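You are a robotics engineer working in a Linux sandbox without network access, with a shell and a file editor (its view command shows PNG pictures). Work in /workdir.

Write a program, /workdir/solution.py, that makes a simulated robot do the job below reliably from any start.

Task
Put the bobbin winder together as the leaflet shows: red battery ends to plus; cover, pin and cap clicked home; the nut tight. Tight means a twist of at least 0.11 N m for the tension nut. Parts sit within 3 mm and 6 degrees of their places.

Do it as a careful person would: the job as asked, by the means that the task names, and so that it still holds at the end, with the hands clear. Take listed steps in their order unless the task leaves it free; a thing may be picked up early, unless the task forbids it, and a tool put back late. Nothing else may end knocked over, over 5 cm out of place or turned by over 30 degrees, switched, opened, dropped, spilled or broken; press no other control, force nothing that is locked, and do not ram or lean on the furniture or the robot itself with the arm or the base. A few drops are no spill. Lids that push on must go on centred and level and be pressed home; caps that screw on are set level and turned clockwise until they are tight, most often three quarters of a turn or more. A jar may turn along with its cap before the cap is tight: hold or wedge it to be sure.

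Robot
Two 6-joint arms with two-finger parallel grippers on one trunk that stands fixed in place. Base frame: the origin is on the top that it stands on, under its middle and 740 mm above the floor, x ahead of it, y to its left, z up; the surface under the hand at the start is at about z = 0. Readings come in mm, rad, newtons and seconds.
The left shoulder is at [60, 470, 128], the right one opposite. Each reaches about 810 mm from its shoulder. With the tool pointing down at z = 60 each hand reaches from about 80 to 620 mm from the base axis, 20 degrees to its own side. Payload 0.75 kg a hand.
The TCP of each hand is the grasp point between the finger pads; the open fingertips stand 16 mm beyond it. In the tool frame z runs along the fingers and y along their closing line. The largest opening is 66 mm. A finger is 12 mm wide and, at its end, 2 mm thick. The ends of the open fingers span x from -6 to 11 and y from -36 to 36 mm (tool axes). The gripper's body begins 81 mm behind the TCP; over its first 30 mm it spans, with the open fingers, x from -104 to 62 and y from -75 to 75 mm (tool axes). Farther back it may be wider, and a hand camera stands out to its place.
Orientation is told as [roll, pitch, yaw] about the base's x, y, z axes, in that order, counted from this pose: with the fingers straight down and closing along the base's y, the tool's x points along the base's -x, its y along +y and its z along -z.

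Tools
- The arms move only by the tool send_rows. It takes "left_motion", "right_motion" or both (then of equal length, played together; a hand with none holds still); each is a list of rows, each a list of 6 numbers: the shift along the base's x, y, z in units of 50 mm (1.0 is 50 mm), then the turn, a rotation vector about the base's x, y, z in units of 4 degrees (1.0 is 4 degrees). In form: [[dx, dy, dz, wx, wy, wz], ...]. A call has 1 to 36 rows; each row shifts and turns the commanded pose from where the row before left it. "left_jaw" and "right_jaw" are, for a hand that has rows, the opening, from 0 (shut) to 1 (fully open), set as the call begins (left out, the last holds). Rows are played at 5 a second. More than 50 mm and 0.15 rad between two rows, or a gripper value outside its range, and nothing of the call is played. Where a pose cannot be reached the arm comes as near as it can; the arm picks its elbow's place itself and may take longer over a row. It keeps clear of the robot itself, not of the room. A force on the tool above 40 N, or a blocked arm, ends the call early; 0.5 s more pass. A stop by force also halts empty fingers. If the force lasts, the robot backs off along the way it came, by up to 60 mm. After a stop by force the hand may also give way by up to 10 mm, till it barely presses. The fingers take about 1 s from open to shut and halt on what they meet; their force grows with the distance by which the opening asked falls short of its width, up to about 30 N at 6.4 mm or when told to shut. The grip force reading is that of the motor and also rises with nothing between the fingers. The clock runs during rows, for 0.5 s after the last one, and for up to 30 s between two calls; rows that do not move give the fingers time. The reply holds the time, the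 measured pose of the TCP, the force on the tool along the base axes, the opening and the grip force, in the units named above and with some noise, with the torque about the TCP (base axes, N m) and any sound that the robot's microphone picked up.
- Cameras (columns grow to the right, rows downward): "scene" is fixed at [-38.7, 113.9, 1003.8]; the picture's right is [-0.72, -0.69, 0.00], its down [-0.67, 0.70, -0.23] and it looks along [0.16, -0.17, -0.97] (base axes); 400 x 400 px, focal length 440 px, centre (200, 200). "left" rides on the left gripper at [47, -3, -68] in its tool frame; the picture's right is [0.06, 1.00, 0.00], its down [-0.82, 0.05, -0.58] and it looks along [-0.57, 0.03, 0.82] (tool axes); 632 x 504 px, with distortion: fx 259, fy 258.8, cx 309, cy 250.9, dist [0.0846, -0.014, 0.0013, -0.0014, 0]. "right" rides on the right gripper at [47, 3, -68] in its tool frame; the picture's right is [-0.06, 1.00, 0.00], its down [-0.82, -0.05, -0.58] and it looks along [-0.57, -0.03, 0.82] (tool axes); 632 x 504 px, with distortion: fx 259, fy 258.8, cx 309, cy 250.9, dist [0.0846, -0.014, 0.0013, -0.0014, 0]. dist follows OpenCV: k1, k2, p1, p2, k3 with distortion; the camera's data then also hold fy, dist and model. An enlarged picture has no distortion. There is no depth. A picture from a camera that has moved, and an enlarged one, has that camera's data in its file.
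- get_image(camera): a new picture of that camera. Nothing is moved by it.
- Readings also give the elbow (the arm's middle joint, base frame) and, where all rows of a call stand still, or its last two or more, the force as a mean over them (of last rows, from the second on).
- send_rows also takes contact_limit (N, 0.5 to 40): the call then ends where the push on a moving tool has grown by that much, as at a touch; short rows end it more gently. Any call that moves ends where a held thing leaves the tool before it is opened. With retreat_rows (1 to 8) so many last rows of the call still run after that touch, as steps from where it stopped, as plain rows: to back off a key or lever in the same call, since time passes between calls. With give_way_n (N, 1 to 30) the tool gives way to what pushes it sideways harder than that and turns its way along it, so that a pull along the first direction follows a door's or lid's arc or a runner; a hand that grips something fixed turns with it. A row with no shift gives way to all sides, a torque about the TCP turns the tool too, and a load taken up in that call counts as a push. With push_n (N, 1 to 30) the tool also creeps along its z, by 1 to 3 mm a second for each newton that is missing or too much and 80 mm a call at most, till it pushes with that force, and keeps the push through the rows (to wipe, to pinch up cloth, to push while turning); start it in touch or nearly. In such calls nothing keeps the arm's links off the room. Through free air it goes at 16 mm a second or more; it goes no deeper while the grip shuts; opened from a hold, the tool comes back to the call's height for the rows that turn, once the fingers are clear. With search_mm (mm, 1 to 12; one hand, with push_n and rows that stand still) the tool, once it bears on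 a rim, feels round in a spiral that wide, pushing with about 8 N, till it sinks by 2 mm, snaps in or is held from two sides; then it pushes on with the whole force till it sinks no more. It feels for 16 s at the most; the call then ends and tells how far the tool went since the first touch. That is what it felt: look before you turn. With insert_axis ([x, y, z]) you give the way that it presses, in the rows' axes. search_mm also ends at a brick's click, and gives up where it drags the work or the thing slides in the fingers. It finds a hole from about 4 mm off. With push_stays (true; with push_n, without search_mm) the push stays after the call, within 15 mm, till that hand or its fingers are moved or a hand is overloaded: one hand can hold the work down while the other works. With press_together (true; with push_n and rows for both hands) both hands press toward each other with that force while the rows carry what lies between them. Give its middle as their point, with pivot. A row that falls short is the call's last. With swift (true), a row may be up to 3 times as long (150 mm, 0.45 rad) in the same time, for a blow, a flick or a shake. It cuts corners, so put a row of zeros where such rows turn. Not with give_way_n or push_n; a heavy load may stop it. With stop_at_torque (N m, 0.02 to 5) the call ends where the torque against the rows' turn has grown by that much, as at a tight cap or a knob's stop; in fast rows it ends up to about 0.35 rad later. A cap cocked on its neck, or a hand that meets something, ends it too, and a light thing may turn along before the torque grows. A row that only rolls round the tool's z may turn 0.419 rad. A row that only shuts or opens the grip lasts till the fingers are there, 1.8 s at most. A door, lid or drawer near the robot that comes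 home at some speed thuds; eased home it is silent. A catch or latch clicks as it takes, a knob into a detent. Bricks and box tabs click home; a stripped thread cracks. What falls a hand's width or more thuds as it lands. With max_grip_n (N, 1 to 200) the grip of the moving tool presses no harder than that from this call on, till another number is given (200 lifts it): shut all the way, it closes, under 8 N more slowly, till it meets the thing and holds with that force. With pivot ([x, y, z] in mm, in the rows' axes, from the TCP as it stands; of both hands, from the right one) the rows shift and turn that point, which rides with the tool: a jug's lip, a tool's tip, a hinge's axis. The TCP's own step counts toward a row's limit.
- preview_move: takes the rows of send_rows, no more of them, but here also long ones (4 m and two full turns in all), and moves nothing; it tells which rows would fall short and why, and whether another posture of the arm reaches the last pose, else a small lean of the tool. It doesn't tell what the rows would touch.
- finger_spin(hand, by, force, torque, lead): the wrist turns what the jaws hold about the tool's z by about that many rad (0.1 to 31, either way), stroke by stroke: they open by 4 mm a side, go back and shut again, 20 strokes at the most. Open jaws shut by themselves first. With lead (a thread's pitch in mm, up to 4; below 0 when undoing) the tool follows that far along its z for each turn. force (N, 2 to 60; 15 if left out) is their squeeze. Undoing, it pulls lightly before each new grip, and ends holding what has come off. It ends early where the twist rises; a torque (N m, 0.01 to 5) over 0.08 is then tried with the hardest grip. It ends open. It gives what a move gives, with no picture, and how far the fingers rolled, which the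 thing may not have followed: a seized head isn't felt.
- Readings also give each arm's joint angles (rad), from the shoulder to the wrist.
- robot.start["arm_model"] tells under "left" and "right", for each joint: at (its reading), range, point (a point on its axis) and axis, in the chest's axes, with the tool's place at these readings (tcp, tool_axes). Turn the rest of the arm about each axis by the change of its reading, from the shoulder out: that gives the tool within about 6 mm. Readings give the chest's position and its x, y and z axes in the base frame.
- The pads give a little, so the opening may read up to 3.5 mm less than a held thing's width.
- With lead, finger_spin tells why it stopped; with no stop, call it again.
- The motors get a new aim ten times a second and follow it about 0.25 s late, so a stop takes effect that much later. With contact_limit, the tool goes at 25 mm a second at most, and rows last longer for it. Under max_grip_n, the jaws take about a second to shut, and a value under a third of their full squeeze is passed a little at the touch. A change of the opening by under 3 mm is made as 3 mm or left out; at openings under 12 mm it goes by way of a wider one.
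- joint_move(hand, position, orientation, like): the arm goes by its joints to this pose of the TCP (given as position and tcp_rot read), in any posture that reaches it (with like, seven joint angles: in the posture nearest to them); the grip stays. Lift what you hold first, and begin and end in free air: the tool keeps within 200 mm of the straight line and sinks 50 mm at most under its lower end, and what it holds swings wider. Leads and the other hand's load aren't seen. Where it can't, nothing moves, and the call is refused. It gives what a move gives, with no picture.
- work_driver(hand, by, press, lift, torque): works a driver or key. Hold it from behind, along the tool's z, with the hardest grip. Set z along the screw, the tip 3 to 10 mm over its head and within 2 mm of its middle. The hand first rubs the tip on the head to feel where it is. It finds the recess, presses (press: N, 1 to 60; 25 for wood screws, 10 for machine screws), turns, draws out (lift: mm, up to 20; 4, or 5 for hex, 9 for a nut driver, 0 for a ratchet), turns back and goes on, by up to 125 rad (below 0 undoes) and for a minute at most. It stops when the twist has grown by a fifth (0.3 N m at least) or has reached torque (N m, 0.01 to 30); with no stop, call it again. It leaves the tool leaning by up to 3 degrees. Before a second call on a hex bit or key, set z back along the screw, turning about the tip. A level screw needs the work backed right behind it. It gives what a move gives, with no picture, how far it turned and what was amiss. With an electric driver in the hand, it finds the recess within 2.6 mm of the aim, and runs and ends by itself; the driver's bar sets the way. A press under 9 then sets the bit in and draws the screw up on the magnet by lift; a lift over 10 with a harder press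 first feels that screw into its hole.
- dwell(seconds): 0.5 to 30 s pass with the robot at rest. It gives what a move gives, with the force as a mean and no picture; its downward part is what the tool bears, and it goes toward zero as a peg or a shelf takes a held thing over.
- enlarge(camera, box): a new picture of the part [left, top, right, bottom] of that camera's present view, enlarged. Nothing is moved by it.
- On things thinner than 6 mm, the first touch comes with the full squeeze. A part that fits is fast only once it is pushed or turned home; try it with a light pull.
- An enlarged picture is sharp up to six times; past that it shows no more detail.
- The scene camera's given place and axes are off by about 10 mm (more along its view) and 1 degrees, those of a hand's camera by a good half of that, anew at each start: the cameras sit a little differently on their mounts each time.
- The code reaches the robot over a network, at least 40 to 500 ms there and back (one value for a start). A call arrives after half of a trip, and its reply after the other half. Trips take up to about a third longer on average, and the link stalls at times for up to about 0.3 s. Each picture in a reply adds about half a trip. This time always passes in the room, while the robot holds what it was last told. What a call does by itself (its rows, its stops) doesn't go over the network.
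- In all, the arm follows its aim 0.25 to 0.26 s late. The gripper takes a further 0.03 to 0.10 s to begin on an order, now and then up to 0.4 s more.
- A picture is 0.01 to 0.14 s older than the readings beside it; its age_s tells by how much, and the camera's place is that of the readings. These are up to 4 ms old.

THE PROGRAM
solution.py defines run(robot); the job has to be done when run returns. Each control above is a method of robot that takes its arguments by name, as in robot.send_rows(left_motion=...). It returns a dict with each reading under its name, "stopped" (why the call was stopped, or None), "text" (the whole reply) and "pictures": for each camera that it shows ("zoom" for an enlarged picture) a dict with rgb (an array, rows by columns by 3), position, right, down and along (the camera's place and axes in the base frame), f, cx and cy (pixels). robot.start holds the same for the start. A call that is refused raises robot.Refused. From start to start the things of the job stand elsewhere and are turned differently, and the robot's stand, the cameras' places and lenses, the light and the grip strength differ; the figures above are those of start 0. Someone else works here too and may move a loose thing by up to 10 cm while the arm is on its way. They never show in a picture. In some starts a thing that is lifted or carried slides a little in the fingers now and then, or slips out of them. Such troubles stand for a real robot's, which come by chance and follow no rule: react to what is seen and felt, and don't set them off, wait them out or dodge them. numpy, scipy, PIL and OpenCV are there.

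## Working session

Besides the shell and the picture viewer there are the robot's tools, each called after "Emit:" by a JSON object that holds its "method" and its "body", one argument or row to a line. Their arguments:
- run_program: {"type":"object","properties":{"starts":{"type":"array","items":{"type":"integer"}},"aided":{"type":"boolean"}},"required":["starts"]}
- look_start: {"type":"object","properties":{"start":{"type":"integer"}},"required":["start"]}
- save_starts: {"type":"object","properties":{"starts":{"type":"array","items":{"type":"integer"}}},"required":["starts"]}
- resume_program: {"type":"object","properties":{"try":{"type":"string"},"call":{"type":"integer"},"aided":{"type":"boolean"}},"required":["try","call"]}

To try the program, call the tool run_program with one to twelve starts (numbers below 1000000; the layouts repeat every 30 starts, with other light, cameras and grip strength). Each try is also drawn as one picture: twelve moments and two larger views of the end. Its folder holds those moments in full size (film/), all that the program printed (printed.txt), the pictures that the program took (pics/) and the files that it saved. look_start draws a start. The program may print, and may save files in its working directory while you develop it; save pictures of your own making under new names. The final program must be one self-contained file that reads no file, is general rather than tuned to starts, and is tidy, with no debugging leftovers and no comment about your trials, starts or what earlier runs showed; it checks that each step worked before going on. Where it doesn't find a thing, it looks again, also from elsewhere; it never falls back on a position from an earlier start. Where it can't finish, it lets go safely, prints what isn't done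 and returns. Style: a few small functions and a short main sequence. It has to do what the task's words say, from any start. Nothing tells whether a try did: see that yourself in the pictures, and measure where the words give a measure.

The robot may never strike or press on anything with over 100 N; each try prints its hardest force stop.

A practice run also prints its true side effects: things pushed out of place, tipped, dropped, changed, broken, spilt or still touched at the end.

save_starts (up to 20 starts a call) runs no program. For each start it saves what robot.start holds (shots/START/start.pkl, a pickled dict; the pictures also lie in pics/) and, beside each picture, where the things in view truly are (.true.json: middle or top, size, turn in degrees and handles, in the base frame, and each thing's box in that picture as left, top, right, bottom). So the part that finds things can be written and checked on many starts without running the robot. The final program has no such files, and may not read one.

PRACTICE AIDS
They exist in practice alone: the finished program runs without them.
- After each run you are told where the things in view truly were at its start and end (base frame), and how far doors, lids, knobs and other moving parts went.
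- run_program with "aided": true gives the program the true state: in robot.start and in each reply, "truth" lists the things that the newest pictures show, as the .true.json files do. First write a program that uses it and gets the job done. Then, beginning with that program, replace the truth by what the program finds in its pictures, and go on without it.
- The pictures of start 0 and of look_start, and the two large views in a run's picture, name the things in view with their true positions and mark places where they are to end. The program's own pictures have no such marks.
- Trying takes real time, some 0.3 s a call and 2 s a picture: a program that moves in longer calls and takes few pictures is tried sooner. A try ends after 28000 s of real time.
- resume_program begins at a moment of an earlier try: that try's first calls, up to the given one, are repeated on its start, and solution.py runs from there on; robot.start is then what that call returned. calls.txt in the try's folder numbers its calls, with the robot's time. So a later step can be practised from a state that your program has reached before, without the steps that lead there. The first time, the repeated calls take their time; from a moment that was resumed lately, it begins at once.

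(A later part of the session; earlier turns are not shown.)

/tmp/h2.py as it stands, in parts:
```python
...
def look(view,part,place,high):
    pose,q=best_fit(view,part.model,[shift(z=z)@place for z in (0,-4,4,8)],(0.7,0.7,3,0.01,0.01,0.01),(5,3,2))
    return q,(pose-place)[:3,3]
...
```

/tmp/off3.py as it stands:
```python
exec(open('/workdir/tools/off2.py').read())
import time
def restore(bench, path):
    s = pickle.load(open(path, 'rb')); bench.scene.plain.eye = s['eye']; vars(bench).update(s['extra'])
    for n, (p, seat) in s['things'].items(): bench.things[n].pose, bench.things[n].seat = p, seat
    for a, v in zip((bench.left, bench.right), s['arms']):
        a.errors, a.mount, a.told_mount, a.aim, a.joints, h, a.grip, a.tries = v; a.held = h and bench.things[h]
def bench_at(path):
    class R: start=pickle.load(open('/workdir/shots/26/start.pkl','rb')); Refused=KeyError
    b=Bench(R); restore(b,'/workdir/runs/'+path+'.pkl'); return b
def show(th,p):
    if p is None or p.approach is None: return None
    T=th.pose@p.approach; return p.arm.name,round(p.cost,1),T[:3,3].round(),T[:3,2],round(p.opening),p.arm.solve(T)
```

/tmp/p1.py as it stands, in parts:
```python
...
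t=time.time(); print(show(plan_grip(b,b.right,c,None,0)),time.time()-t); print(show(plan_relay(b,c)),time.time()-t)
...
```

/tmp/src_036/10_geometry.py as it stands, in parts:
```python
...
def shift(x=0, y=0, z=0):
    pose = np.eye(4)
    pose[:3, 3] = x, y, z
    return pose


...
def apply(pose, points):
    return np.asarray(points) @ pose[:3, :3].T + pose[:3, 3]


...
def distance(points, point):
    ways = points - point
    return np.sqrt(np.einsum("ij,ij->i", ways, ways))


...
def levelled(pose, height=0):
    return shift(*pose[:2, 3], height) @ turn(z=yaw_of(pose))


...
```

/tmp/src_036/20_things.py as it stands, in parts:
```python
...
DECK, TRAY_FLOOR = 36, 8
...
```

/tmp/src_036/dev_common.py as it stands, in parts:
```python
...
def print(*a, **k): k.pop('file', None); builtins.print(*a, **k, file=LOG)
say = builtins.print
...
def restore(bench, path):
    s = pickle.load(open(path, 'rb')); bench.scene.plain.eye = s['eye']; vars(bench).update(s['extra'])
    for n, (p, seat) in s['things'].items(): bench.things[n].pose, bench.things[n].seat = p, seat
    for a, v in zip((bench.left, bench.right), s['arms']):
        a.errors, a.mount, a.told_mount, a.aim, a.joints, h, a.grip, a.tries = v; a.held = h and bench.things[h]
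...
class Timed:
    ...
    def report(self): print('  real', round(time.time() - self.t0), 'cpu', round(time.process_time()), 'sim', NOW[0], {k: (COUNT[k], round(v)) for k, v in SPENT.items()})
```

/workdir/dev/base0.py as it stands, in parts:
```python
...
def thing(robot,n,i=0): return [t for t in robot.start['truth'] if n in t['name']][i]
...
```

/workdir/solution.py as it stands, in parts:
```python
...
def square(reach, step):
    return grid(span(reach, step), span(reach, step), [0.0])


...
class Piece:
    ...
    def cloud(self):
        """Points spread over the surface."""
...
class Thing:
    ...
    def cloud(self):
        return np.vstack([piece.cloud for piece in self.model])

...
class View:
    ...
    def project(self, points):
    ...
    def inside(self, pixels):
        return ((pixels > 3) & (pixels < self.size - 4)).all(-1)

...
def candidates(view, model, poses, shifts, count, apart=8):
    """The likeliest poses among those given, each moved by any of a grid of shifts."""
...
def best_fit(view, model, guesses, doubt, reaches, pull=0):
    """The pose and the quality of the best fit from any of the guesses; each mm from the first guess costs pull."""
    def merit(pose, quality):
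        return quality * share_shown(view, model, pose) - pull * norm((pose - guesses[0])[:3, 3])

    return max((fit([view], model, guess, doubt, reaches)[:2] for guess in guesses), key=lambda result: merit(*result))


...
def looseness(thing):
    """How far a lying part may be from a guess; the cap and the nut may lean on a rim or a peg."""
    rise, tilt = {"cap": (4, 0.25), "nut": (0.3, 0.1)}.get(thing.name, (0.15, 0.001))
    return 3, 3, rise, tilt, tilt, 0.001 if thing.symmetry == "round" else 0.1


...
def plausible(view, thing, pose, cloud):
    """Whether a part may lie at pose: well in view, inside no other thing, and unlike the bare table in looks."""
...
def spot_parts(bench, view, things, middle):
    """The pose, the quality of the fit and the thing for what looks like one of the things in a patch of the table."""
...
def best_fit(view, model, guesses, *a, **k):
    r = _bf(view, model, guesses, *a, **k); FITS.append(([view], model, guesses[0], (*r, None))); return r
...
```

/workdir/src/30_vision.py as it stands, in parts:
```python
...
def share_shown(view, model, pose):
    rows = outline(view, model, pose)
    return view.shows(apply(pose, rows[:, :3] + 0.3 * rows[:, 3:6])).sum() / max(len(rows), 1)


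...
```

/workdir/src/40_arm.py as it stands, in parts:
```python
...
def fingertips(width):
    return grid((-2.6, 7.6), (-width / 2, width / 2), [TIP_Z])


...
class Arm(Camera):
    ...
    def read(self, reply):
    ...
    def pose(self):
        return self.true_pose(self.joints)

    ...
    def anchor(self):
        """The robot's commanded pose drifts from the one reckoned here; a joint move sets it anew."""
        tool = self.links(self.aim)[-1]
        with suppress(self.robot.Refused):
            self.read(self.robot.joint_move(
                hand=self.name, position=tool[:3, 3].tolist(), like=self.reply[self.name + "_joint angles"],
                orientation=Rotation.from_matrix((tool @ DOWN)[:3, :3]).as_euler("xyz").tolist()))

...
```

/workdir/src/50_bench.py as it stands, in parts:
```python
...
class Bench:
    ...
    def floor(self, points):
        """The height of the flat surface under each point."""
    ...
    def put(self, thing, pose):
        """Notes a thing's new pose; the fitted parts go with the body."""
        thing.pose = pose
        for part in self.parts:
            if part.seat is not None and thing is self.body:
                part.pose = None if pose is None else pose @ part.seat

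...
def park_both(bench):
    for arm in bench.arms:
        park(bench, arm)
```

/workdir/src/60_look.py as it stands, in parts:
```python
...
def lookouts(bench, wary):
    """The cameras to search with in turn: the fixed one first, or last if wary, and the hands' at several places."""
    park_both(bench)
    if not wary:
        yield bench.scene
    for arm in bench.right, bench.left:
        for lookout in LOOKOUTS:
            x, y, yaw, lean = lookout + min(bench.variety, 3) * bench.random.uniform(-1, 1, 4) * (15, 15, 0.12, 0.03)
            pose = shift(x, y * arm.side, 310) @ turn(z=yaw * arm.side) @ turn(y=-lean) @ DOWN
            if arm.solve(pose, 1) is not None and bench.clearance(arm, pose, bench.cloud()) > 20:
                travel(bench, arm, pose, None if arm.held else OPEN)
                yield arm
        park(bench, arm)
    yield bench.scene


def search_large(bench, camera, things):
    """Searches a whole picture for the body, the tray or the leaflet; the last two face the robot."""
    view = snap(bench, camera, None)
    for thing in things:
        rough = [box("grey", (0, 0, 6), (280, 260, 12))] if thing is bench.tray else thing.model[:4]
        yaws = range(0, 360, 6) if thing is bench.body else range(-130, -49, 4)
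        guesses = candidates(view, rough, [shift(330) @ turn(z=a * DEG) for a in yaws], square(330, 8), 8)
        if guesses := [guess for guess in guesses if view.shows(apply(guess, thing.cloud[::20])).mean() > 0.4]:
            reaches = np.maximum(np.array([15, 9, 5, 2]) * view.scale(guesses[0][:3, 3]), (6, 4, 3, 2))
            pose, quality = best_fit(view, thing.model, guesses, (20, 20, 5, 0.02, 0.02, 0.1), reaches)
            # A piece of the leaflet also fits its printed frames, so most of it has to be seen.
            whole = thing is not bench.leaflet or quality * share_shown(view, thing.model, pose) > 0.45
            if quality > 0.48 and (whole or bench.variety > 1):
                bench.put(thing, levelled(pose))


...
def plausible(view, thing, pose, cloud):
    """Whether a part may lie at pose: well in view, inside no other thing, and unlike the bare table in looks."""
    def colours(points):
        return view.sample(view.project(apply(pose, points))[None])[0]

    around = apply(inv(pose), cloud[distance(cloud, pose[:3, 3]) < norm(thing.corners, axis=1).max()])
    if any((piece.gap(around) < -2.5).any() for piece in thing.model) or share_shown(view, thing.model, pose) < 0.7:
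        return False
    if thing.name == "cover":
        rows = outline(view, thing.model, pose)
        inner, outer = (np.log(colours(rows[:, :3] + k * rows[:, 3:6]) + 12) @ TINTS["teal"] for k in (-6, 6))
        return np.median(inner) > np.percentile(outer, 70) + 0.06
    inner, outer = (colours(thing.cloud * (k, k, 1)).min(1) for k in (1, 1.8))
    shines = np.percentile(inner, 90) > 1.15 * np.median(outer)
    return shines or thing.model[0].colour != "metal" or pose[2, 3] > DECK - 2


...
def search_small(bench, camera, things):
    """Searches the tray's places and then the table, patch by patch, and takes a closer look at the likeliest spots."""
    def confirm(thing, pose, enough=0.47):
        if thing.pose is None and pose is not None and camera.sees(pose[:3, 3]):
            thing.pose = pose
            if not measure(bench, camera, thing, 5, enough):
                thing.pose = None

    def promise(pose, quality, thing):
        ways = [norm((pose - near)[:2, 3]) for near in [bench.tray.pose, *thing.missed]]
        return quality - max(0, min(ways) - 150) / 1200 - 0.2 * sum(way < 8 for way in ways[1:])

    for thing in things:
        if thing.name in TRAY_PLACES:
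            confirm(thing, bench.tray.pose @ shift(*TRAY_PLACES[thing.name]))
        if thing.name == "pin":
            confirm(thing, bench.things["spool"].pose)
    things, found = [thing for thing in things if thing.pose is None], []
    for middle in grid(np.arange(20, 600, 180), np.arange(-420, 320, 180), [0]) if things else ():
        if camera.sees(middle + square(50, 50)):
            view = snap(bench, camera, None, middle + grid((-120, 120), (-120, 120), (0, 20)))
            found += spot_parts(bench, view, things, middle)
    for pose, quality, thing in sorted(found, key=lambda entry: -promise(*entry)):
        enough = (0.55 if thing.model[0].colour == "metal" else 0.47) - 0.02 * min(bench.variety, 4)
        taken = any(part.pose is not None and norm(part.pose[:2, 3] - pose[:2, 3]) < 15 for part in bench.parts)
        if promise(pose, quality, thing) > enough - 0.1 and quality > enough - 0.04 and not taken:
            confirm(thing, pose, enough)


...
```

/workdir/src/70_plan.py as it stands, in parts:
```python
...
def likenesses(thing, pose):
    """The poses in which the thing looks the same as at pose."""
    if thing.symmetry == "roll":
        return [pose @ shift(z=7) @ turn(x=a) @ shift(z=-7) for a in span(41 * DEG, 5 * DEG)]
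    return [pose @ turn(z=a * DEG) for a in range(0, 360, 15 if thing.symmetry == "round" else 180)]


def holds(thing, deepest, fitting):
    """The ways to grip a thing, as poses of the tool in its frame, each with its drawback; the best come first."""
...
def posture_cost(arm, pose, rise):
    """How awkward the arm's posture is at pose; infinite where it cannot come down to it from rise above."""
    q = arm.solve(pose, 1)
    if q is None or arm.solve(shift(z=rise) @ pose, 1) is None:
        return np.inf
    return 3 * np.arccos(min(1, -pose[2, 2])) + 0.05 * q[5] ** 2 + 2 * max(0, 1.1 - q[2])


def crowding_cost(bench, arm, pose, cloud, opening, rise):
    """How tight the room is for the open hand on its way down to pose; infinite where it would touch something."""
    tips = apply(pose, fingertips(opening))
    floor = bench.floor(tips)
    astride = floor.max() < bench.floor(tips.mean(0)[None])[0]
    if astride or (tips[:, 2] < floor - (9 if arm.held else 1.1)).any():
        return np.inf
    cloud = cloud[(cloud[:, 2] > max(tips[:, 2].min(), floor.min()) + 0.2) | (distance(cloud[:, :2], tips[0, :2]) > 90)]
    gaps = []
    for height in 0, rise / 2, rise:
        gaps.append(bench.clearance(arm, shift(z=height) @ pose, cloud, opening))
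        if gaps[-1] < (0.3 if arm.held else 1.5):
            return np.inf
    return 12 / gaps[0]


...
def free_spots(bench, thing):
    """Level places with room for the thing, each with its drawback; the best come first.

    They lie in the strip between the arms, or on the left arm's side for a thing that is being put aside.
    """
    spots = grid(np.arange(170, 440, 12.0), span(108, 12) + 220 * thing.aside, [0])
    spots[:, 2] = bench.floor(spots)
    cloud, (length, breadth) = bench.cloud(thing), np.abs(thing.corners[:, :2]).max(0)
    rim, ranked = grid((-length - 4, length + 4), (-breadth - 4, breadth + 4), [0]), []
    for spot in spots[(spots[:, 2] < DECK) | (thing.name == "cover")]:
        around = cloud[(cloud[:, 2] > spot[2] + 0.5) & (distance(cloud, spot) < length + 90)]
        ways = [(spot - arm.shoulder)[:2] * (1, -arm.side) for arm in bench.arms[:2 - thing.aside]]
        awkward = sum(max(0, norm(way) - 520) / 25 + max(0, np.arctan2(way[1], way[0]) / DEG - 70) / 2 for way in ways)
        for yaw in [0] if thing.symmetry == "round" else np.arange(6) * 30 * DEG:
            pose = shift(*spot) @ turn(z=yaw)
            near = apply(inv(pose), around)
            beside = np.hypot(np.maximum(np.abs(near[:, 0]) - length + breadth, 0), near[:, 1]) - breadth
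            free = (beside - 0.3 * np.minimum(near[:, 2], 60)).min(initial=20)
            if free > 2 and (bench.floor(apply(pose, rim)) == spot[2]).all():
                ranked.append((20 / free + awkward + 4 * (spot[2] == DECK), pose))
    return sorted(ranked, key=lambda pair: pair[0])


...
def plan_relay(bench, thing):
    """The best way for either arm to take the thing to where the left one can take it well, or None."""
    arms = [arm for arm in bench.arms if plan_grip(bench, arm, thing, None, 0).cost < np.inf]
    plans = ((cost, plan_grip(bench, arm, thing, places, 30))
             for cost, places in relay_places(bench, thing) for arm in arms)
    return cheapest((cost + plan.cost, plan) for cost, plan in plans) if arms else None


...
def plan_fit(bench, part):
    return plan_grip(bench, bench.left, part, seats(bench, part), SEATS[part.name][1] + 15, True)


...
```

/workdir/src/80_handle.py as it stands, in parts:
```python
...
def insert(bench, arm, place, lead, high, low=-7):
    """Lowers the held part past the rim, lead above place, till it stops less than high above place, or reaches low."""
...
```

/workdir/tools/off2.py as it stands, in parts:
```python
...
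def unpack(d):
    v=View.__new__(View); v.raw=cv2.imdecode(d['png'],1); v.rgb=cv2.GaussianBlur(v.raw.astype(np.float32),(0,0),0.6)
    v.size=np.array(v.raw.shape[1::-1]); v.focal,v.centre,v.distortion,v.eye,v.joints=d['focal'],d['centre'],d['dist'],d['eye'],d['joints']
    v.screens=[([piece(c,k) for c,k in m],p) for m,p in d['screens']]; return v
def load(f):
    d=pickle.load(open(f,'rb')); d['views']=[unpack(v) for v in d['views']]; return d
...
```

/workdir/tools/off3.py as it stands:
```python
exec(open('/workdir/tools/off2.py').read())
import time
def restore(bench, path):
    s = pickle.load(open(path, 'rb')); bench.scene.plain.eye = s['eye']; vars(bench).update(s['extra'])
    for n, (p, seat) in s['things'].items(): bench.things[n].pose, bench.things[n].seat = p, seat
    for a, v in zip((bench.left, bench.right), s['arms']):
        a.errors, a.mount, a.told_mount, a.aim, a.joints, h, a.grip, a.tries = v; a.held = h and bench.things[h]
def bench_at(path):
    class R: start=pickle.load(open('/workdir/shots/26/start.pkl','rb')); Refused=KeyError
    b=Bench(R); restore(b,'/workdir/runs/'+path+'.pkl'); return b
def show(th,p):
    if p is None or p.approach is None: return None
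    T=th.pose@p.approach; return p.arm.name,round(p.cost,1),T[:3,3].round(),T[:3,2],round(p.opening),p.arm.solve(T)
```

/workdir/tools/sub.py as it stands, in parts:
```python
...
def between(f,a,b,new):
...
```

View /tmp/m.png

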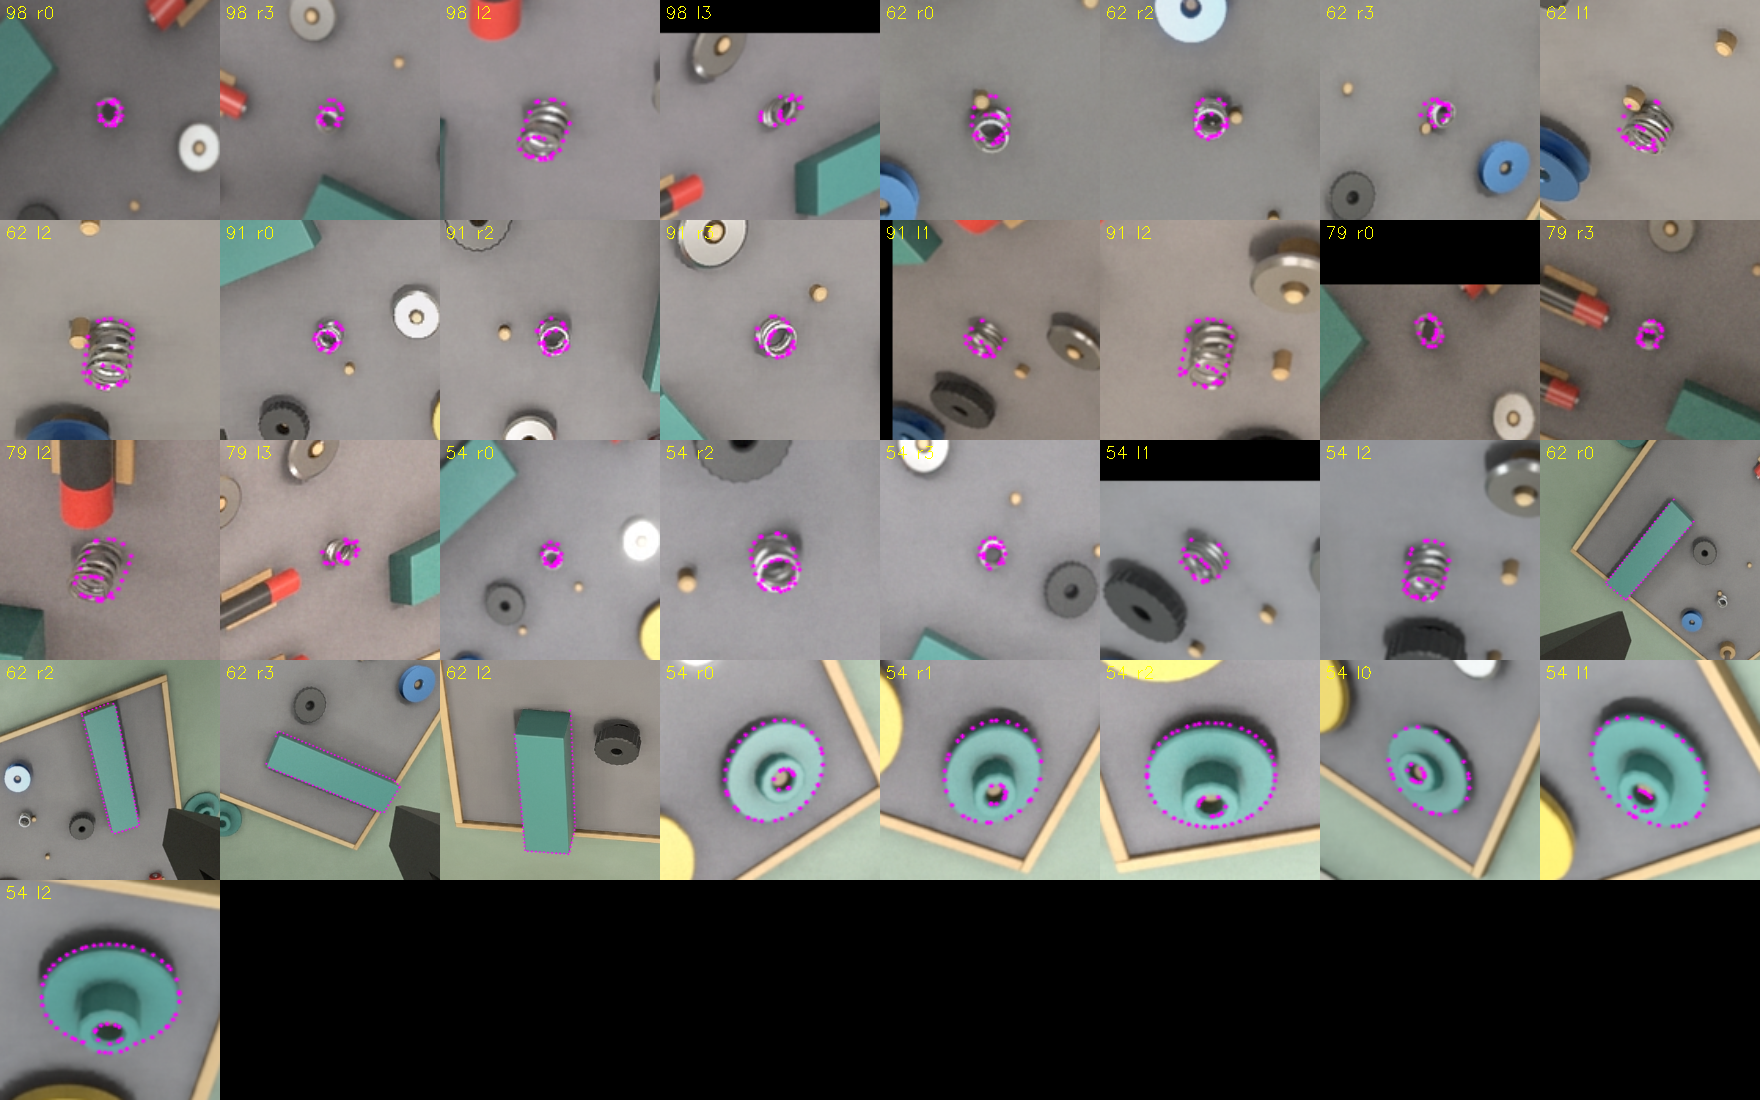

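```bash
cd /workdir; grep -h "measure s spring" runs/037_start{98,62,54,84,66}/log.txt | cut -c1-120; cat > /tmp/p23.py <<'EOF'
import glob,json,re,ast,numpy as np
rows=[]
for r in sorted(glob.glob('/workdir/runs/03[1236]_start*')):
    P=np.array(json.load(open(r+'/pics/000_scene.json'))['position']); ang=np.degrees(np.arctan2(np.hypot(P[0]-250,P[1]+180),P[2]))
    L=open(r+'/log.txt').read().splitlines()
    s=[l for l in L if l.startswith('search_small scene')]
    if not s: continue
    first=dict(ast.literal_eval(s[0][s[0].index('['):s[0].index(' t=')]))
    none=[k for k,v in first.items() if v is None]
    sb=[l[8:] for l in L if l.startswith('SETBACK') and ('not where' in l or 'has moved' in l or 'not caught' in l or 'cannot be gripped' in l)]
    rows.append((round(ang),r[14:],none,sb))
for r in sorted(rows):
    if r[2] or r[3] or r[0]>35: print(*r)
print(len(rows))
EOF
python /tmp/p23.py
```

```text
  [024] measure s spring q=0.19 s=0.9 at (224.8,-147.1,8) tilt 0.0 d=(4.9,-1,0,0,0,0)
  [028] measure s spring q=0.55 s=1.0 at (192.5,-216.7,8) tilt 0.0 d=(0.1,-0.4,0,0,0,0)
  [024] measure s spring q=0.16 s=1.0 at (304.8,-140.4,8) tilt 0.0 d=(-1.4,3.7,0,0,0,0)
  [029] measure s spring q=0.54 s=0.8 at (246.9,-170.1,8) tilt 0.0 d=(3.5,-4.4,0,0,0,0)
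  [030] measure s spring q=0.64 s=0.9 at (301.8,149.8,36) tilt 0.0 d=(0.8,-2.1,0,0,0,0)
  [024] measure s spring q=0.10 s=1.0 at (268.8,-145,8) tilt 0.0 d=(3.6,-1.8,0,0,0,0)
  [028] measure s spring q=0.58 s=0.6 at (286.1,-257.1,8) tilt 0.0 d=(-0.2,0.2,0,0,0,0)
  [024] measure s spring q=0.11 s=0.9 at (276.3,-140.8,8) tilt 0.0 d=(-0.1,4.8,0,0,0,0)
  [027] measure s spring q=0.72 s=1.0 at (245.9,-143.2,8) tilt 0.0 d=(-0.6,0.6,0,0,0,0)
  [024] measure s spring q=0.11 s=1.0 at (308.6,-202.1,8) tilt 0.0 d=(2.4,-2.6,0,0,0,0)
  [029] measure s spring q=0.51 s=1.0 at (294.5,-256,8) tilt 0.0 d=(0.4,-0.6,0,0,0,0)
  [030] measure s spring q=0.44 s=1.0 at (294.5,-255.9,8) tilt 0.0 d=(0.4,0.5,0,0,0,0)
  [031] measure s spring q=0.68 s=1.0 at (277.8,-241.3,8) tilt 0.0 d=(0.1,-0.3,0,0,0,0)
12 036_start96 [] ['the second disc is not where it was', 'the second disc is not where it was']
17 032_start65 [] ['the spool is not where it was']
17 033_start79 ['second disc'] ['the spool is not where it was']
18 031_start116 ['nut'] []
19 031_start72 ['cover', 'nut'] ['the nut is not where it was']
19 033_start78 [] ['the cover has moved', 'the cover is not where it was']
19 033_start90 ['cover', 'bobbin'] []
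20 031_start73 ['spool'] []
20 031_start80 [] ['the spool is not where it was', 'the second disc cannot be gripped where it seems to be', 'the second disc cannot be gripped where it seems to be', 'the second disc cannot be gripped where it seems to be', 'the second disc cannot be gripped where it seems to be']
20 031_start85 ['nut'] []
20 032_start71 ['nut'] []
21 031_start74 ['nut'] ['the bobbin is not where it was']
23 031_start61 [] ['the rest is not where it was']
23 031_start76 [] ['the cap is not where it was', 'the cap cannot be gripped where it seems to be', 'the cap cannot be gripped where it seems to be', 'the cap cannot be gripped where it seems to be', 'the cap cannot be gripped where it seems to be']
23 033_start102 [] ['the second battery is not where it was']
25 031_start86 ['cover'] []
25 033_start103 ['spool'] []
26 032_start106 [] ['the first battery has moved', 'the cap is not where it was']
26 032_start69 [] ['the cover has moved']
26 036_start91 ['spool'] []
28 033_start87 ['cover'] []
30 032_start63 [] ['the spool is not where it was']
40 036_start92 [] []
44 036_start97 ['spring'] []
46 033_start81 ['spring'] []
48 032_start64 ['second battery', 'cover', 'spool', 'spring'] []
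49 033_start89 ['spring'] ['the cover has moved']
57 033_start84 ['spool'] ['the second battery is not where it was']
68 032_start66 ['first disc', 'second disc'] []
70 032_start62 ['spring'] ['the cap is not where it was']
73 036_start98 [] ['the spool has moved', 'the cap is not where it was', 'the cap is not where it was', 'the nut has moved', 'the bobbin has moved']
48
```

```bash
cd /workdir; cat > /tmp/p24.py <<'EOF'
import glob,re,ast,numpy as np,collections
Q=collections.defaultdict(list)
for r in sorted(glob.glob('/workdir/runs/03[1236]_start*')):
    last={}
    for l in open(r+'/log.txt'):
        m=re.match(r'\s+\[\d+\] measure (\w) (.+?) q=([\d.]+) s=([\d.]+) at \((.*?)\)',l)
        if m: last[m[2]]=(m[1],float(m[3]),float(m[4]),m[5])
        if l.startswith('search_small'):
            for k,v in ast.literal_eval(l[l.index('['):l.index(' t=')]):
                if v is not None and k in last: Q[k.split()[-1],last[k][0]=='s'].append(last[k][1])
for k in sorted(Q): print(k,len(Q[k]),np.percentile(Q[k],[0,5,15,50]).round(2))
EOF
python /tmp/p24.py
```

```text
('battery', False) 2 [0.8  0.8  0.81 0.82]
('battery', True) 97 [0.64 0.84 0.87 0.91]
('bobbin', False) 2 [0.65 0.67 0.7  0.8 ]
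('bobbin', True) 64 [0.49 0.53 0.79 0.94]
('cap', False) 3 [0.78 0.79 0.82 0.9 ]
('cap', True) 61 [0.51 0.63 0.75 0.88]
('cover', False) 5 [0.95 0.96 0.97 0.99]
('cover', True) 44 [0.51 0.69 0.8  0.96]
('disc', False) 6 [0.5  0.51 0.52 0.7 ]
('disc', True) 112 [0.51 0.67 0.73 0.77]
('nut', False) 7 [0.56 0.57 0.58 0.6 ]
('nut', True) 57 [0.59 0.66 0.78 0.84]
('pin', True) 56 [0.67 0.69 0.73 0.8 ]
('rest', True) 58 [0.51 0.76 0.93 0.94]
('spool', False) 5 [0.45 0.46 0.47 0.49]
('spool', True) 55 [0.48 0.54 0.62 0.74]
('spring', False) 6 [0.61 0.62 0.66 0.73]
('spring', True) 57 [0.55 0.63 0.7  0.78]
```

```bash
cd /workdir; cat > /tmp/e7.py <<'EOF'
import sys; sys.path.insert(0,'/workdir/tools'); from sub import *
sub('60_look.py','''    return shines or thing.model[0].colour != "metal" or pose[2, 3] > DECK - 2''',
'''    fallen_on_body = bool(thing.missed) and pose[2, 3] > DECK - 2
    return shines or fallen_on_body or thing.model[0].colour != "metal"''')
sub('60_look.py','''    """The cameras to search with in turn: the fixed one first, or last if wary, and the hands' at several places."""
    park_both(bench)
    if not wary:
''','''    """The cameras to search with in turn; the fixed one comes first, unless wary or it looks at a low slant."""
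    park_both(bench)
    if not wary and bench.scene.plain.eye[2, 2] < -0.77:
''')
between('60_look.py','''            # A piece of the leaflet also fits''','''                bench.put(thing, levelled(pose))''',
'''            if (quality - 0.3) * share_shown(view, thing.model, pose) > 0.24 - 0.03 * min(bench.variety, 3):
''')
between('60_look.py','''        enough = (0.55 if thing.model''','''            confirm(thing, pose, enough)''',
'''        enough = np.interp(bench.variety, (0, 3), (0.65, 0.53) if thing.model[0].colour == "metal" else (0.47, 0.4))
        taken = any(part.pose is not None and norm(part.pose[:2, 3] - pose[:2, 3]) < 15 for part in bench.parts)
        if promise(pose, quality, thing) > min(enough, 0.55) - 0.1 and quality > enough - 0.07 and not taken:
''')
EOF
python /tmp/e7.py; cat > src/dev_t7.py <<'EOF'

def survey(bench):
    restore(bench, '/workdir/runs/036_start96/s0822.pkl')
    for arm in bench.arms:
        arm.read(bench.scene.robot.start); arm.aim = arm.joints; arm.anchor()
    bench.things['second disc'].missed.append(shift(300, 20, 100))
_run = run
def run(robot):
    robot = Timed(robot)
    robot.start = dict(robot.start, pictures={c: robot.get_image(camera=c)['pictures'][c] for c in ('scene', 'left', 'right')})
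    try: _run(robot)
    except Exception as e:
        print(traceback.format_exc()); say('failed', repr(e))
    robot.report()
EOF
tools/build.sh t7; python - <<'EOF'
import glob,json,numpy as np
A=[]
for f in glob.glob('/workdir/runs/03[01236]_start*/pics/000_scene.json'):
    j=json.load(open(f)); P=j['position']; A.append((round(j['along'][2],2),round(np.degrees(np.arctan2(np.hypot(P[0]-250,P[1]+180),P[2])))))
print(sorted(A)[-20:])
EOF
```

```text
1876 solution.py
[(-0.93, 24), (-0.93, 25), (-0.92, 23), (-0.92, 23), (-0.92, 28), (-0.91, 26), (-0.9, 26), (-0.85, 38), (-0.79, 27), (-0.78, 40), (-0.78, 44), (-0.74, 46), (-0.66, 48), (-0.65, 49), (-0.58, 56), (-0.55, 57), (-0.54, 57), (-0.29, 68), (-0.28, 70), (-0.23, 73)]
```

Emit:
{"method": "resume_program", "body": {
  "try": "036_start96",
  "call": 671
}}

```text
start 96: the program ran to its end; ended at 2180 s after 1848 calls; force stops 0; side effects: none; picture: runs/038_start96/film.png
truly, at the start (base frame, mm): bobbin winder body middle [227.0, 104.0, 42.0], turned -93.0 degrees; battery middle [247.0, -112.0, 15.0], turned 122.0 degrees; battery middle [192.0, -115.0, 15.0], turned 122.0 degrees; spool rest middle [374.0, -162.0, 19.0], turned -88.0 degrees; piecing thread spool middle [377.0, -16.0, 28.0], turned 121.0 degrees; tension disc middle [306.0, -100.0, 18.0], turned -88.0 degrees; tension disc middle [308.0, -150.0, 18.0], turned -88.0 degrees; tension spring middle [276.0, -239.0, 15.0], turned 2.0 degrees; large bobbin middle [314.0, -300.0, 20.0], turned -88.0 degrees; battery cover middle [209.0, -271.0, 18.0], turned -111.0 degrees; spool pin middle [379.0, -297.0, 57.0], turned -88.0 degrees; spool cap middle [464.0, -326.0, 8.0], turned -8.0 degrees; tension nut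 middle [312.0, -250.0, 16.0], turned -88.0 degrees; bobbin winder leaflet middle [544.0, -34.0, 133.0], turned -92.0 degrees; grey parts tray middle [285.0, -201.0, 13.0], turned -88.0 degrees
truly, at the end (base frame, mm): bobbin winder body middle [227.0, 104.0, 42.0], turned -93.0 degrees; spool rest middle [242.0, 183.0, 54.0], turned -49.0 degrees; piecing thread spool middle [241.0, 183.0, 85.0], turned 132.0 degrees; tension disc middle [194.0, 112.0, 48.0], turned 57.0 degrees; tension disc middle [271.0, 37.0, 57.0], turned -169.0 degrees; tension spring middle [276.0, -239.0, 15.0], turned 2.0 degrees; large bobbin middle [314.0, -300.0, 20.0], turned -88.0 degrees; battery cover middle [261.0, 62.0, 46.0], turned 87.0 degrees; spool cap middle [241.0, 183.0, 121.0], turned -147.0 degrees; tension nut middle [312.0, -250.0, 16.0], turned -88.0 degrees; grey parts tray middle [285.0, -201.0, 13.0], turned -88.0 degrees; bobbin winder leaflet middle [544.0, -34.0, 133.0], turned -92.0 degrees
1140s c182 not found: second disc
2174s c1848 the second disc could not be fitted
```

```bash
cd /workdir; head -50 runs/038_start96/log.txt | cut -c1-170; grep -c . runs/038_start96/log.txt; grep "measure" runs/038_start96/log.txt | awk '{print $3,$4,$5,$6,$7,$8,$9}' | sort | uniq -c | sort -rn | head -20; tail -2 runs/038_start96/log.txt
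```

```text
install first battery  t=1032 cpu=1 call=5
install second battery  t=1032 cpu=1 call=5
install cover  t=1032 cpu=1 call=5
install pin  t=1032 cpu=1 call=5
install rest  t=1032 cpu=1 call=5
install spool  t=1032 cpu=1 call=5
install cap  t=1032 cpu=1 call=5
install first disc  t=1032 cpu=1 call=5
  [001] measure s second disc q=0.16 s=1.0 at (313.4,-148.9,16) tilt 0.0 d=(-0.3,2,0,0,0,0)
search_small scene [('second disc', None)] t=1032 cpu=6 call=26
  [002] measure r second disc q=0.13 s=1.0 at (311.8,-150.9,16) tilt 0.0 d=(1.6,0.3,0,0,0,0)
search_small right [('second disc', None)] t=1044 cpu=9 call=42
  [003] measure r second disc q=0.09 s=1.0 at (311.8,-149.1,16) tilt 0.0 d=(-0.2,0.4,0,0,0,0)
search_small right [('second disc', None)] t=1053 cpu=11 call=57
  [004] measure r second disc q=0.13 s=1.0 at (311.3,-149.5,16) tilt 0.0 d=(0.1,-0.1,0,0,0,0)
search_small right [('second disc', None)] t=1061 cpu=15 call=79
  [005] measure r second disc q=0.10 s=1.0 at (315.2,-153.6,16) tilt 0.0 d=(4.4,3.6,0,0,0,0)
search_small right [('second disc', None)] t=1076 cpu=17 call=93
search_small left [('second disc', None)] t=1095 cpu=19 call=108
  [006] measure l second disc q=0.12 s=1.0 at (310.3,-143.7,16) tilt 0.0 d=(-5.7,-0.8,0,0,0,0)
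search_small left [('second disc', None)] t=1103 cpu=21 call=123
  [007] measure l second disc q=0.15 s=1.0 at (310.9,-148.4,16) tilt 0.0 d=(-0.9,-0.5,0,0,0,0)
search_small left [('second disc', None)] t=1111 cpu=25 call=146
search_small left [('second disc', None)] t=1125 cpu=27 call=158
  [008] measure s second disc q=0.17 s=1.0 at (313.4,-148.9,16) tilt 0.0 d=(-0.3,2,0,0,0,0)
search_small scene [('second disc', None)] t=1140 cpu=31 call=182
-- advance second disc call 182 t=1140
SETBACK not found: second disc
Trying again: not found: second disc.
  [009] measure s second disc q=0.17 s=1.0 at (313.3,-148.9,16) tilt 0.0 d=(-0.3,1.9,0,0,0,0)
  [010] measure s spring q=0.11 s=1.0 at (315.8,-198,8) tilt 0.0 d=(-1.2,2.3,0,0,0,0)
  [011] measure s nut q=0.79 s=1.0 at (316.3,-249.3,8) tilt 3.4 d=(0,0.7,0,2.7,2.1,0)
  [012] measure s bobbin q=0.49 s=1.0 at (317.7,-299.9,14) tilt 0.0 d=(0.6,0,0,0,0,0)
  [013] measure s spring q=0.71 s=1.0 at (278.9,-239.3,8) tilt 0.0 d=(-0.1,0.1,0,0,0,0)
search_small scene [('second disc', None), ('spring', [279.0, -239.0, 8.0]), ('nut', [316.0, -249.0, 8.0]), ('bobbin', [318.0, -300.0, 14.0])] t=1140 cpu=38 call=207
  [014] measure r second disc q=0.14 s=1.0 at (311.8,-150.8,16) tilt 0.0 d=(1.4,0.3,0,0,0,0)
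search_small right [('second disc', None)] t=1162 cpu=41 call=224
  [015] measure r second disc q=0.12 s=1.0 at (311.9,-149.3,16) tilt 0.0 d=(0,0.5,0,0,0,0)
search_small right [('second disc', None)] t=1170 cpu=43 call=238
  [016] measure r second disc q=0.11 s=1.0 at (311.6,-149.7,16) tilt 0.0 d=(0.3,0.2,0,0,0,0)
search_small right [('second disc', None)] t=1178 cpu=47 call=260
  [017] measure r second disc q=0.08 s=1.0 at (308.4,-144.2,16) tilt 0.0 d=(-5.3,-2.8,0,0,0,0)
search_small right [('second disc', None)] t=1190 cpu=49 call=274
search_small left [('second disc', None)] t=1210 cpu=51 call=290
  [018] measure l second disc q=0.09 s=1.0 at (312.4,-151.1,16) tilt 0.0 d=(1.8,0.9,0,0,0,0)
search_small left [('second disc', None)] t=1217 cpu=53 call=305
  [019] measure l second disc q=0.14 s=1.0 at (311.2,-148.4,16) tilt 0.0 d=(-0.9,-0.2,0,0,0,0)
search_small left [('second disc', None)] t=1224 cpu=57 call=328
search_small left [('second disc', None)] t=1239 cpu=59 call=339
  [020] measure s second disc q=0.17 s=1.0 at (313.4,-148.9,16) tilt 0.0 d=(-0.4,2,0,0,0,0)
266
      5 s spring q=0.69 s=1.0 at (278.8,-239.3,8) tilt
      5 s second disc q=0.16 s=1.0 at (313.4,-148.9,16)
      5 s bobbin q=0.49 s=1.0 at (317.7,-299.9,14) tilt
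      3 s second disc q=0.17 s=1.0 at (313.4,-148.9,16)
      3 s bobbin q=0.49 s=1.0 at (317.6,-299.9,14) tilt
      2 s second disc q=0.18 s=1.0 at (313.4,-148.9,16)
      2 s second disc q=0.18 s=1.0 at (313.3,-148.9,16)
      2 s second disc q=0.17 s=1.0 at (313.4,-149,16)
      2 s second disc q=0.17 s=1.0 at (313.3,-148.9,16)
      2 s second disc q=0.15 s=1.0 at (313.4,-148.9,16)
      2 s nut q=0.81 s=1.0 at (315.9,-249.1,8) tilt
      2 s nut q=0.80 s=1.0 at (316.1,-249.2,8) tilt
      2 s bobbin q=0.48 s=1.0 at (317.6,-299.9,14) tilt
      1 s spring q=0.75 s=1.0 at (278.9,-239.4,8) tilt
      1 s spring q=0.71 s=1.0 at (278.9,-239.3,8) tilt
      1 s spring q=0.58 s=1.0 at (277.5,-239.7,8) tilt
      1 s spring q=0.57 s=1.0 at (277.8,-240.1,8) tilt
      1 s spring q=0.57 s=1.0 at (277.5,-239.7,8) tilt
      1 s spring q=0.17 s=1.0 at (309.6,-195.3,8) tilt
      1 s spring q=0.16 s=1.0 at (310.4,-194.2,8) tilt
Stopped: the second disc could not be fitted. Not fitted: second disc, spring, nut, bobbin
  real 2727 cpu 330 sim 2173.9 {'get_image': (3, 5), 'joint_move': (103, 91), 'enlarge': (1620, 1736), 'send_rows': (122, 577)}
```

```bash
cd /workdir; diff <(sed -n 1,2000p runs/038_start96/solution.py) solution.py | head; grep -n "def floor" -A10 runs/038_start96/solution.py; cat > /tmp/p25.py <<'EOF'
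exec(open('/workdir/tools/off3.py').read())
b=bench_at('038_start96/s0182'); ims=[]
th=b.things['second disc']; th.missed=[shift(300,20,100)]; pos=(273,38,55); P=shift(*pos)
print({k:(None if t.pose is None else t.pose[:3,3].round().tolist(), t.seat is not None) for k,t in b.things.items()})
for f in sorted(glob.glob(f'/workdir/runs/038_start96/t*.pkl'))[:150]:
    d=pickle.load(open(f,'rb'))
    if d['around'] is None: continue
    mid=d['around'].mean(0)
    if np.abs(mid[:2]-pos[:2]).max()>93: continue
    v=unpack(d['view'])
    if not v.inside(v.project(P[:3,3])): continue
    p,q=best_fit(v,th.model,[P,*candidates(v,th.model,[P],square(12,1),3)],looseness(th),(8,5,3,2))
    found=[(pp[:3,3].round().tolist(),round(float(qq),2)) for pp,qq,t in spot_parts(b,v,[th],mid*(1,1,0))]
    print(f[-8:-4],d['cam'],mid,'q',round(q,2),p[:3,3],'shown',round(share_shown(v,th.model,p),2),'plaus',plausible(v,th,p,b.cloud()),found)
EOF
python /tmp/p25.py
```

```text
718:    def floor(self, points):
719-        """The height of the flat surface under each point."""
720-        height, cover = np.zeros(len(points)), self.things["cover"]
721-        surfaces = [(self.tray, (140, 130), TRAY_FLOOR), (self.body, (120, 70), DECK)]
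722-        surfaces += [(cover, (64, 17), DECK + cover.height)] * (cover.seat is not None)
723-        for thing, half, level in surfaces:
724-            if thing.pose is not None:
725-                height[(np.abs(apply(inv(thing.pose), points)[:, :2]) < half).all(1)] = level
726-        return height
727-
728-    def put(self, thing, pose):
{'body': ([229.0, 106.0, 1.0], False), 'tray': ([288.0, -200.0, 0.0], False), 'leaflet': ([546.0, -32.0, 0.0], False), 'first battery': ([264.0, 92.0, 37.0], True), 'second battery': ([261.0, 36.0, 37.0], True), 'cover': ([262.0, 64.0, 37.0], True), 'pin': ([244.0, 186.0, 36.0], True), 'rest': ([244.0, 186.0, 50.0], True), 'spool': ([244.0, 186.0, 57.0], True), 'cap': ([244.0, 186.0, 113.0], True), 'first disc': ([195.0, 114.0, 47.0], True), 'second disc': (None, False), 'spring': ([279.0, -239.0, 8.0], False), 'nut': ([316.0, -249.0, 8.0], False), 'bobbin': ([318.0, -300.0, 14.0], False)}
t009 scene [200. 120.  10.] q 0.83 [273.78  38.03  55.  ] shown 1.0 plaus True [([293.0, 210.0, 36.0], 0.26), ([274.0, 38.0, 55.0], 0.83)]
t034 right [200. 120.  10.] q 0.78 [275.15  36.96  55.  ] shown 0.93 plaus True [([275.0, 37.0, 55.0], 0.8), ([248.0, 161.0, 36.0], 0.33)]
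t053 right [200. 120.  10.] q 0.82 [272.71  37.5   54.99] shown 0.92 plaus True [([273.0, 37.0, 55.0], 0.82)]
t078 left [200. 120.  10.] q 0.43 [274.68  39.18  55.  ] shown 1.0 plaus True [([240.0, 99.0, 36.0], 0.16), ([218.0, 214.0, 36.0], 0.35), ([168.0, 179.0, 36.0], 0.36), ([255.0, 115.0, 55.0], 0.37)]
1026 right [200. 120.  10.] q 0.86 [272.46  37.1   54.99] shown 0.91 plaus True [([240.0, 170.0, 36.0], 0.39), ([272.0, 37.0, 55.0], 0.86), ([248.0, 166.0, 36.0], 0.33)]
```

```bash
cd /workdir; cat > /tmp/e8.py <<'EOF'
import sys; sys.path.insert(0,'/workdir/tools'); from sub import *
sub('60_look.py','norm(part.pose[:2, 3] - pose[:2, 3]) < 15 for part','norm((part.pose - pose)[:3, 3]) < 16.5 for part')
sub('dev_t7.py','_run = run\n','_run = run\nLIMIT[0] = 900\n')
EOF
python /tmp/e8.py; tools/build.sh t7; cat > /tmp/p26.py <<'EOF'
exec(open('/workdir/tools/off3.py').read())
b=bench_at('038_start96/s0182'); th=b.things['second disc']; b.variety=1
for pos in ((273.8,38,55),(262,64,55),(268,110,55)):
    th.pose=shift(*pos); p=plan_fit(b,th); T=th.pose@p.approach
    print(show(th,p),apply(inv(b.things['cover'].pose)@T,fingertips(p.opening)).round(1).tolist())
EOF
python /tmp/p26.py
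```

```text
1877 solution.pyTraceback (most recent call last):
  File "/tmp/p26.py", line 4, in <module>
    th.pose=shift(*pos); p=plan_fit(b,th); T=th.pose@p.approach
                                             ~~~~~~~^~~~~~~~~~~
ValueError: matmul: Input operand 1 does not have enough dimensions (has 0, gufunc core with signature (n?,k),(k,m?)->(n?,m?) requires 1)
```

```bash
cd /workdir; cat > /tmp/p26.py <<'EOF'
exec(open('/workdir/tools/off3.py').read())
b=bench_at('038_start96/s0182'); th=b.things['second disc']; b.variety=1
for pos in ((273.8,38,55),(262,64,55),(268,110,55)):
    th.pose=shift(*pos); p=plan_fit(b,th); r=plan_relay(b,th)
    print(pos,'fit',show(th,p),'relay',show(th,r))
    cloud=b.cloud(th); hold=holds(th,2,True)[0][1]
    poses=[look@hold for look in likenesses(th,th.pose)]
    print([round(float(posture_cost(b.left,P,19)),1) for P in poses]); print([round(float(crowding_cost(b,b.left,P,cloud,34,19)),1) for P in poses])
    print(apply(b.things['cover'].pose,b.things['cover'].corners)[:,2].max())
EOF
python /tmp/p26.py
```

```text
(273.8, 38, 55) fit None relay None
[0.1, 0.1, 0.1, 0.2, 0.2, 0.3, 0.4, inf, inf, 0.4, 0.3, 0.3, 0.2, 0.2, 0.1, 0.1, 0.0, 0.0, 0.0, 0.0, 0.0, 0.0, 0.0, 0.0]
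[inf, inf, inf, inf, inf, inf, inf, inf, inf, inf, inf, inf, inf, inf, inf, inf, inf, inf, inf, inf, inf, inf, inf, inf]
56.45707384553367
(262, 64, 55) fit ('left', np.float64(4.5), array([262.,  62.,  71.]), array([-0., -0., -1.]), 34, array([-1.11,  0.42,  1.51, -0.01,  1.21,  0.46])) relay ('left', np.float64(4.8), array([262.,  66.,  71.]), array([ 0.,  0., -1.]), 34, array([-1.1 ,  0.39,  1.56, -0.02,  1.18, -2.67]))
[0.1, 0.1, 0.1, 0.2, 0.2, 0.3, 0.4, inf, inf, 0.4, 0.3, 0.3, 0.2, 0.2, 0.1, 0.1, 0.0, 0.0, 0.0, 0.0, 0.0, 0.0, 0.0, 0.0]
[inf, inf, inf, inf, inf, 3.9, 3.1, 5.1, inf, inf, inf, inf, inf, inf, inf, inf, inf, 3.9, 3.1, 5.4, inf, inf, inf, inf]
56.45707384553367
(268, 110, 55) fit None relay None
[0.1, 0.1, 0.1, 0.2, 0.2, 0.3, 0.3, 0.4, inf, 0.4, 0.3, 0.3, 0.2, 0.2, 0.1, 0.1, 0.1, 0.0, 0.0, 0.0, 0.0, 0.0, 0.0, 0.0]
[inf, inf, inf, inf, inf, inf, inf, inf, inf, inf, inf, inf, inf, inf, inf, inf, inf, inf, inf, inf, inf, inf, inf, inf]
56.45707384553367
```

```bash
cd /workdir; cat > /tmp/e9.py <<'EOF'
import sys; sys.path.insert(0,'/workdir/tools'); from sub import *
sub('70_plan.py','''    cloud = cloud[(cloud[:, 2] > max(tips[:, 2].min(), floor.min()) + 0.2) | (distance(cloud[:, :2], tips[0, :2]) > 90)]
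    gaps = []
''','''    ground = max(tips[:, 2].min() + 0.2, floor.max() + (2.5 if floor.max() >= DECK else 0.2))
    cloud, gaps = cloud[(cloud[:, 2] > ground) | (distance(cloud[:, :2], tips[0, :2]) > 90)], []
''')
sub('70_plan.py','around = cloud[(cloud[:, 2] > spot[2] + 0.5)','around = cloud[(cloud[:, 2] > spot[2] + 2.5)')
EOF
python /tmp/e9.py; cat > /tmp/p26.py <<'EOF'
exec(open('/workdir/tools/off3.py').read())
b=bench_at('038_start96/s0182'); b.variety=1
for name in ('second disc','spring','nut','bobbin'):
  th=b.things[name]; keep=th.pose
  for pos in ((273.8,38,55),(262,64,55),(268,110,55),(225,60,36),(190,190,36),(180,60,36),(285,150,36)):
    th.pose=shift(*pos); p=plan_fit(b,th); r=None if p.cost<8 else plan_relay(b,th)
    print(name,pos,'fit',(show(th,p) or [None])[:4],'relay',(show(th,r) or [None])[:4])
  th.pose=keep
EOF
python /tmp/p26.py | sed 's/np.float64//g; s/array//g'; tools/build.sh t7
```

```text
second disc (273.8, 38, 55) fit ('left', (1.6), ([275.,  36.,  71.]), ([ 0., -0., -1.])) relay [None]
second disc (262, 64, 55) fit ('left', (1.5), ([264.,  62.,  71.]), ([ 0., -0., -1.])) relay [None]
second disc (268, 110, 55) fit ('left', (1.8), ([267., 108.,  71.]), ([-0., -0., -1.])) relay [None]
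second disc (225, 60, 36) fit ('left', (2.7), ([228.,  60.,  52.]), ([ 0.,  0., -1.])) relay [None]
second disc (190, 190, 36) fit [None] relay ('left', (9.7), ([190., 190.,  53.]), ([ 0.17,  0.  , -0.98]))
second disc (180, 60, 36) fit ('left', (2.4), ([181.,  58.,  52.]), ([ 0., -0., -1.])) relay [None]
second disc (285, 150, 36) fit [None] relay ('left', (10.7), ([285., 145.,  52.]), ([ 0.  ,  0.17, -0.98]))
spring (273.8, 38, 55) fit ('left', (2.1), ([276.,  38.,  74.]), ([ 0.,  0., -1.])) relay [None]
spring (262, 64, 55) fit ('left', (2.3), ([263.,  62.,  74.]), ([ 0., -0., -1.])) relay [None]
spring (268, 110, 55) fit ('left', (2.3), ([269., 108.,  74.]), ([ 0., -0., -1.])) relay [None]
spring (225, 60, 36) fit ('left', (2.9), ([222.,  60.,  55.]), ([-0.,  0., -1.])) relay [None]
spring (190, 190, 36) fit ('left', (4.8), ([186., 189.,  55.]), ([ 0.17,  0.04, -0.98])) relay [None]
spring (180, 60, 36) fit ('left', (3.1), ([181.,  58.,  55.]), ([ 0., -0., -1.])) relay [None]
spring (285, 150, 36) fit ('left', (5.1), ([286., 146.,  55.]), ([-0.04,  0.17, -0.98])) relay [None]
nut (273.8, 38, 55) fit ('left', (1.6), ([274.,  38.,  76.]), ([-0., -0., -1.])) relay [None]
nut (262, 64, 55) fit ('left', (1.5), ([262.,  64.,  76.]), ([ 0., -0., -1.])) relay [None]
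nut (268, 110, 55) fit ('left', (1.6), ([268., 110.,  76.]), ([-0., -0., -1.])) relay [None]
nut (225, 60, 36) fit ('left', (2.1), ([225.,  60.,  57.]), ([ 0.,  0., -1.])) relay [None]
nut (190, 190, 36) fit ('left', (3.9), ([190., 190.,  57.]), ([ 0., -0., -1.])) relay [None]
nut (180, 60, 36) fit ('left', (2.0), ([180.,  60.,  57.]), ([ 0., -0., -1.])) relay [None]
nut (285, 150, 36) fit ('left', (4.7), ([285., 150.,  57.]), ([ 0., -0., -1.])) relay [None]
bobbin (273.8, 38, 55) fit ('left', (1.8), ([276.,  37.,  71.]), ([ 0., -0., -1.])) relay [None]
bobbin (262, 64, 55) fit ('left', (1.6), ([264.,  63.,  71.]), ([ 0., -0., -1.])) relay [None]
bobbin (268, 110, 55) fit ('left', (1.9), ([267., 108.,  71.]), ([-0., -0., -1.])) relay [None]
bobbin (225, 60, 36) fit ('left', (3.0), ([222.,  60.,  52.]), ([-0.,  0., -1.])) relay [None]
bobbin (190, 190, 36) fit ('left', (4.5), ([186., 189.,  52.]), ([ 0.17,  0.04, -0.98])) relay [None]
bobbin (180, 60, 36) fit ('left', (2.3), ([181.,  58.,  52.]), ([ 0., -0., -1.])) relay [None]
bobbin (285, 150, 36) fit ('left', (5.1), ([285., 146.,  52.]), ([ 0.  ,  0.17, -0.98])) relay [None]
1877 solution.py
```

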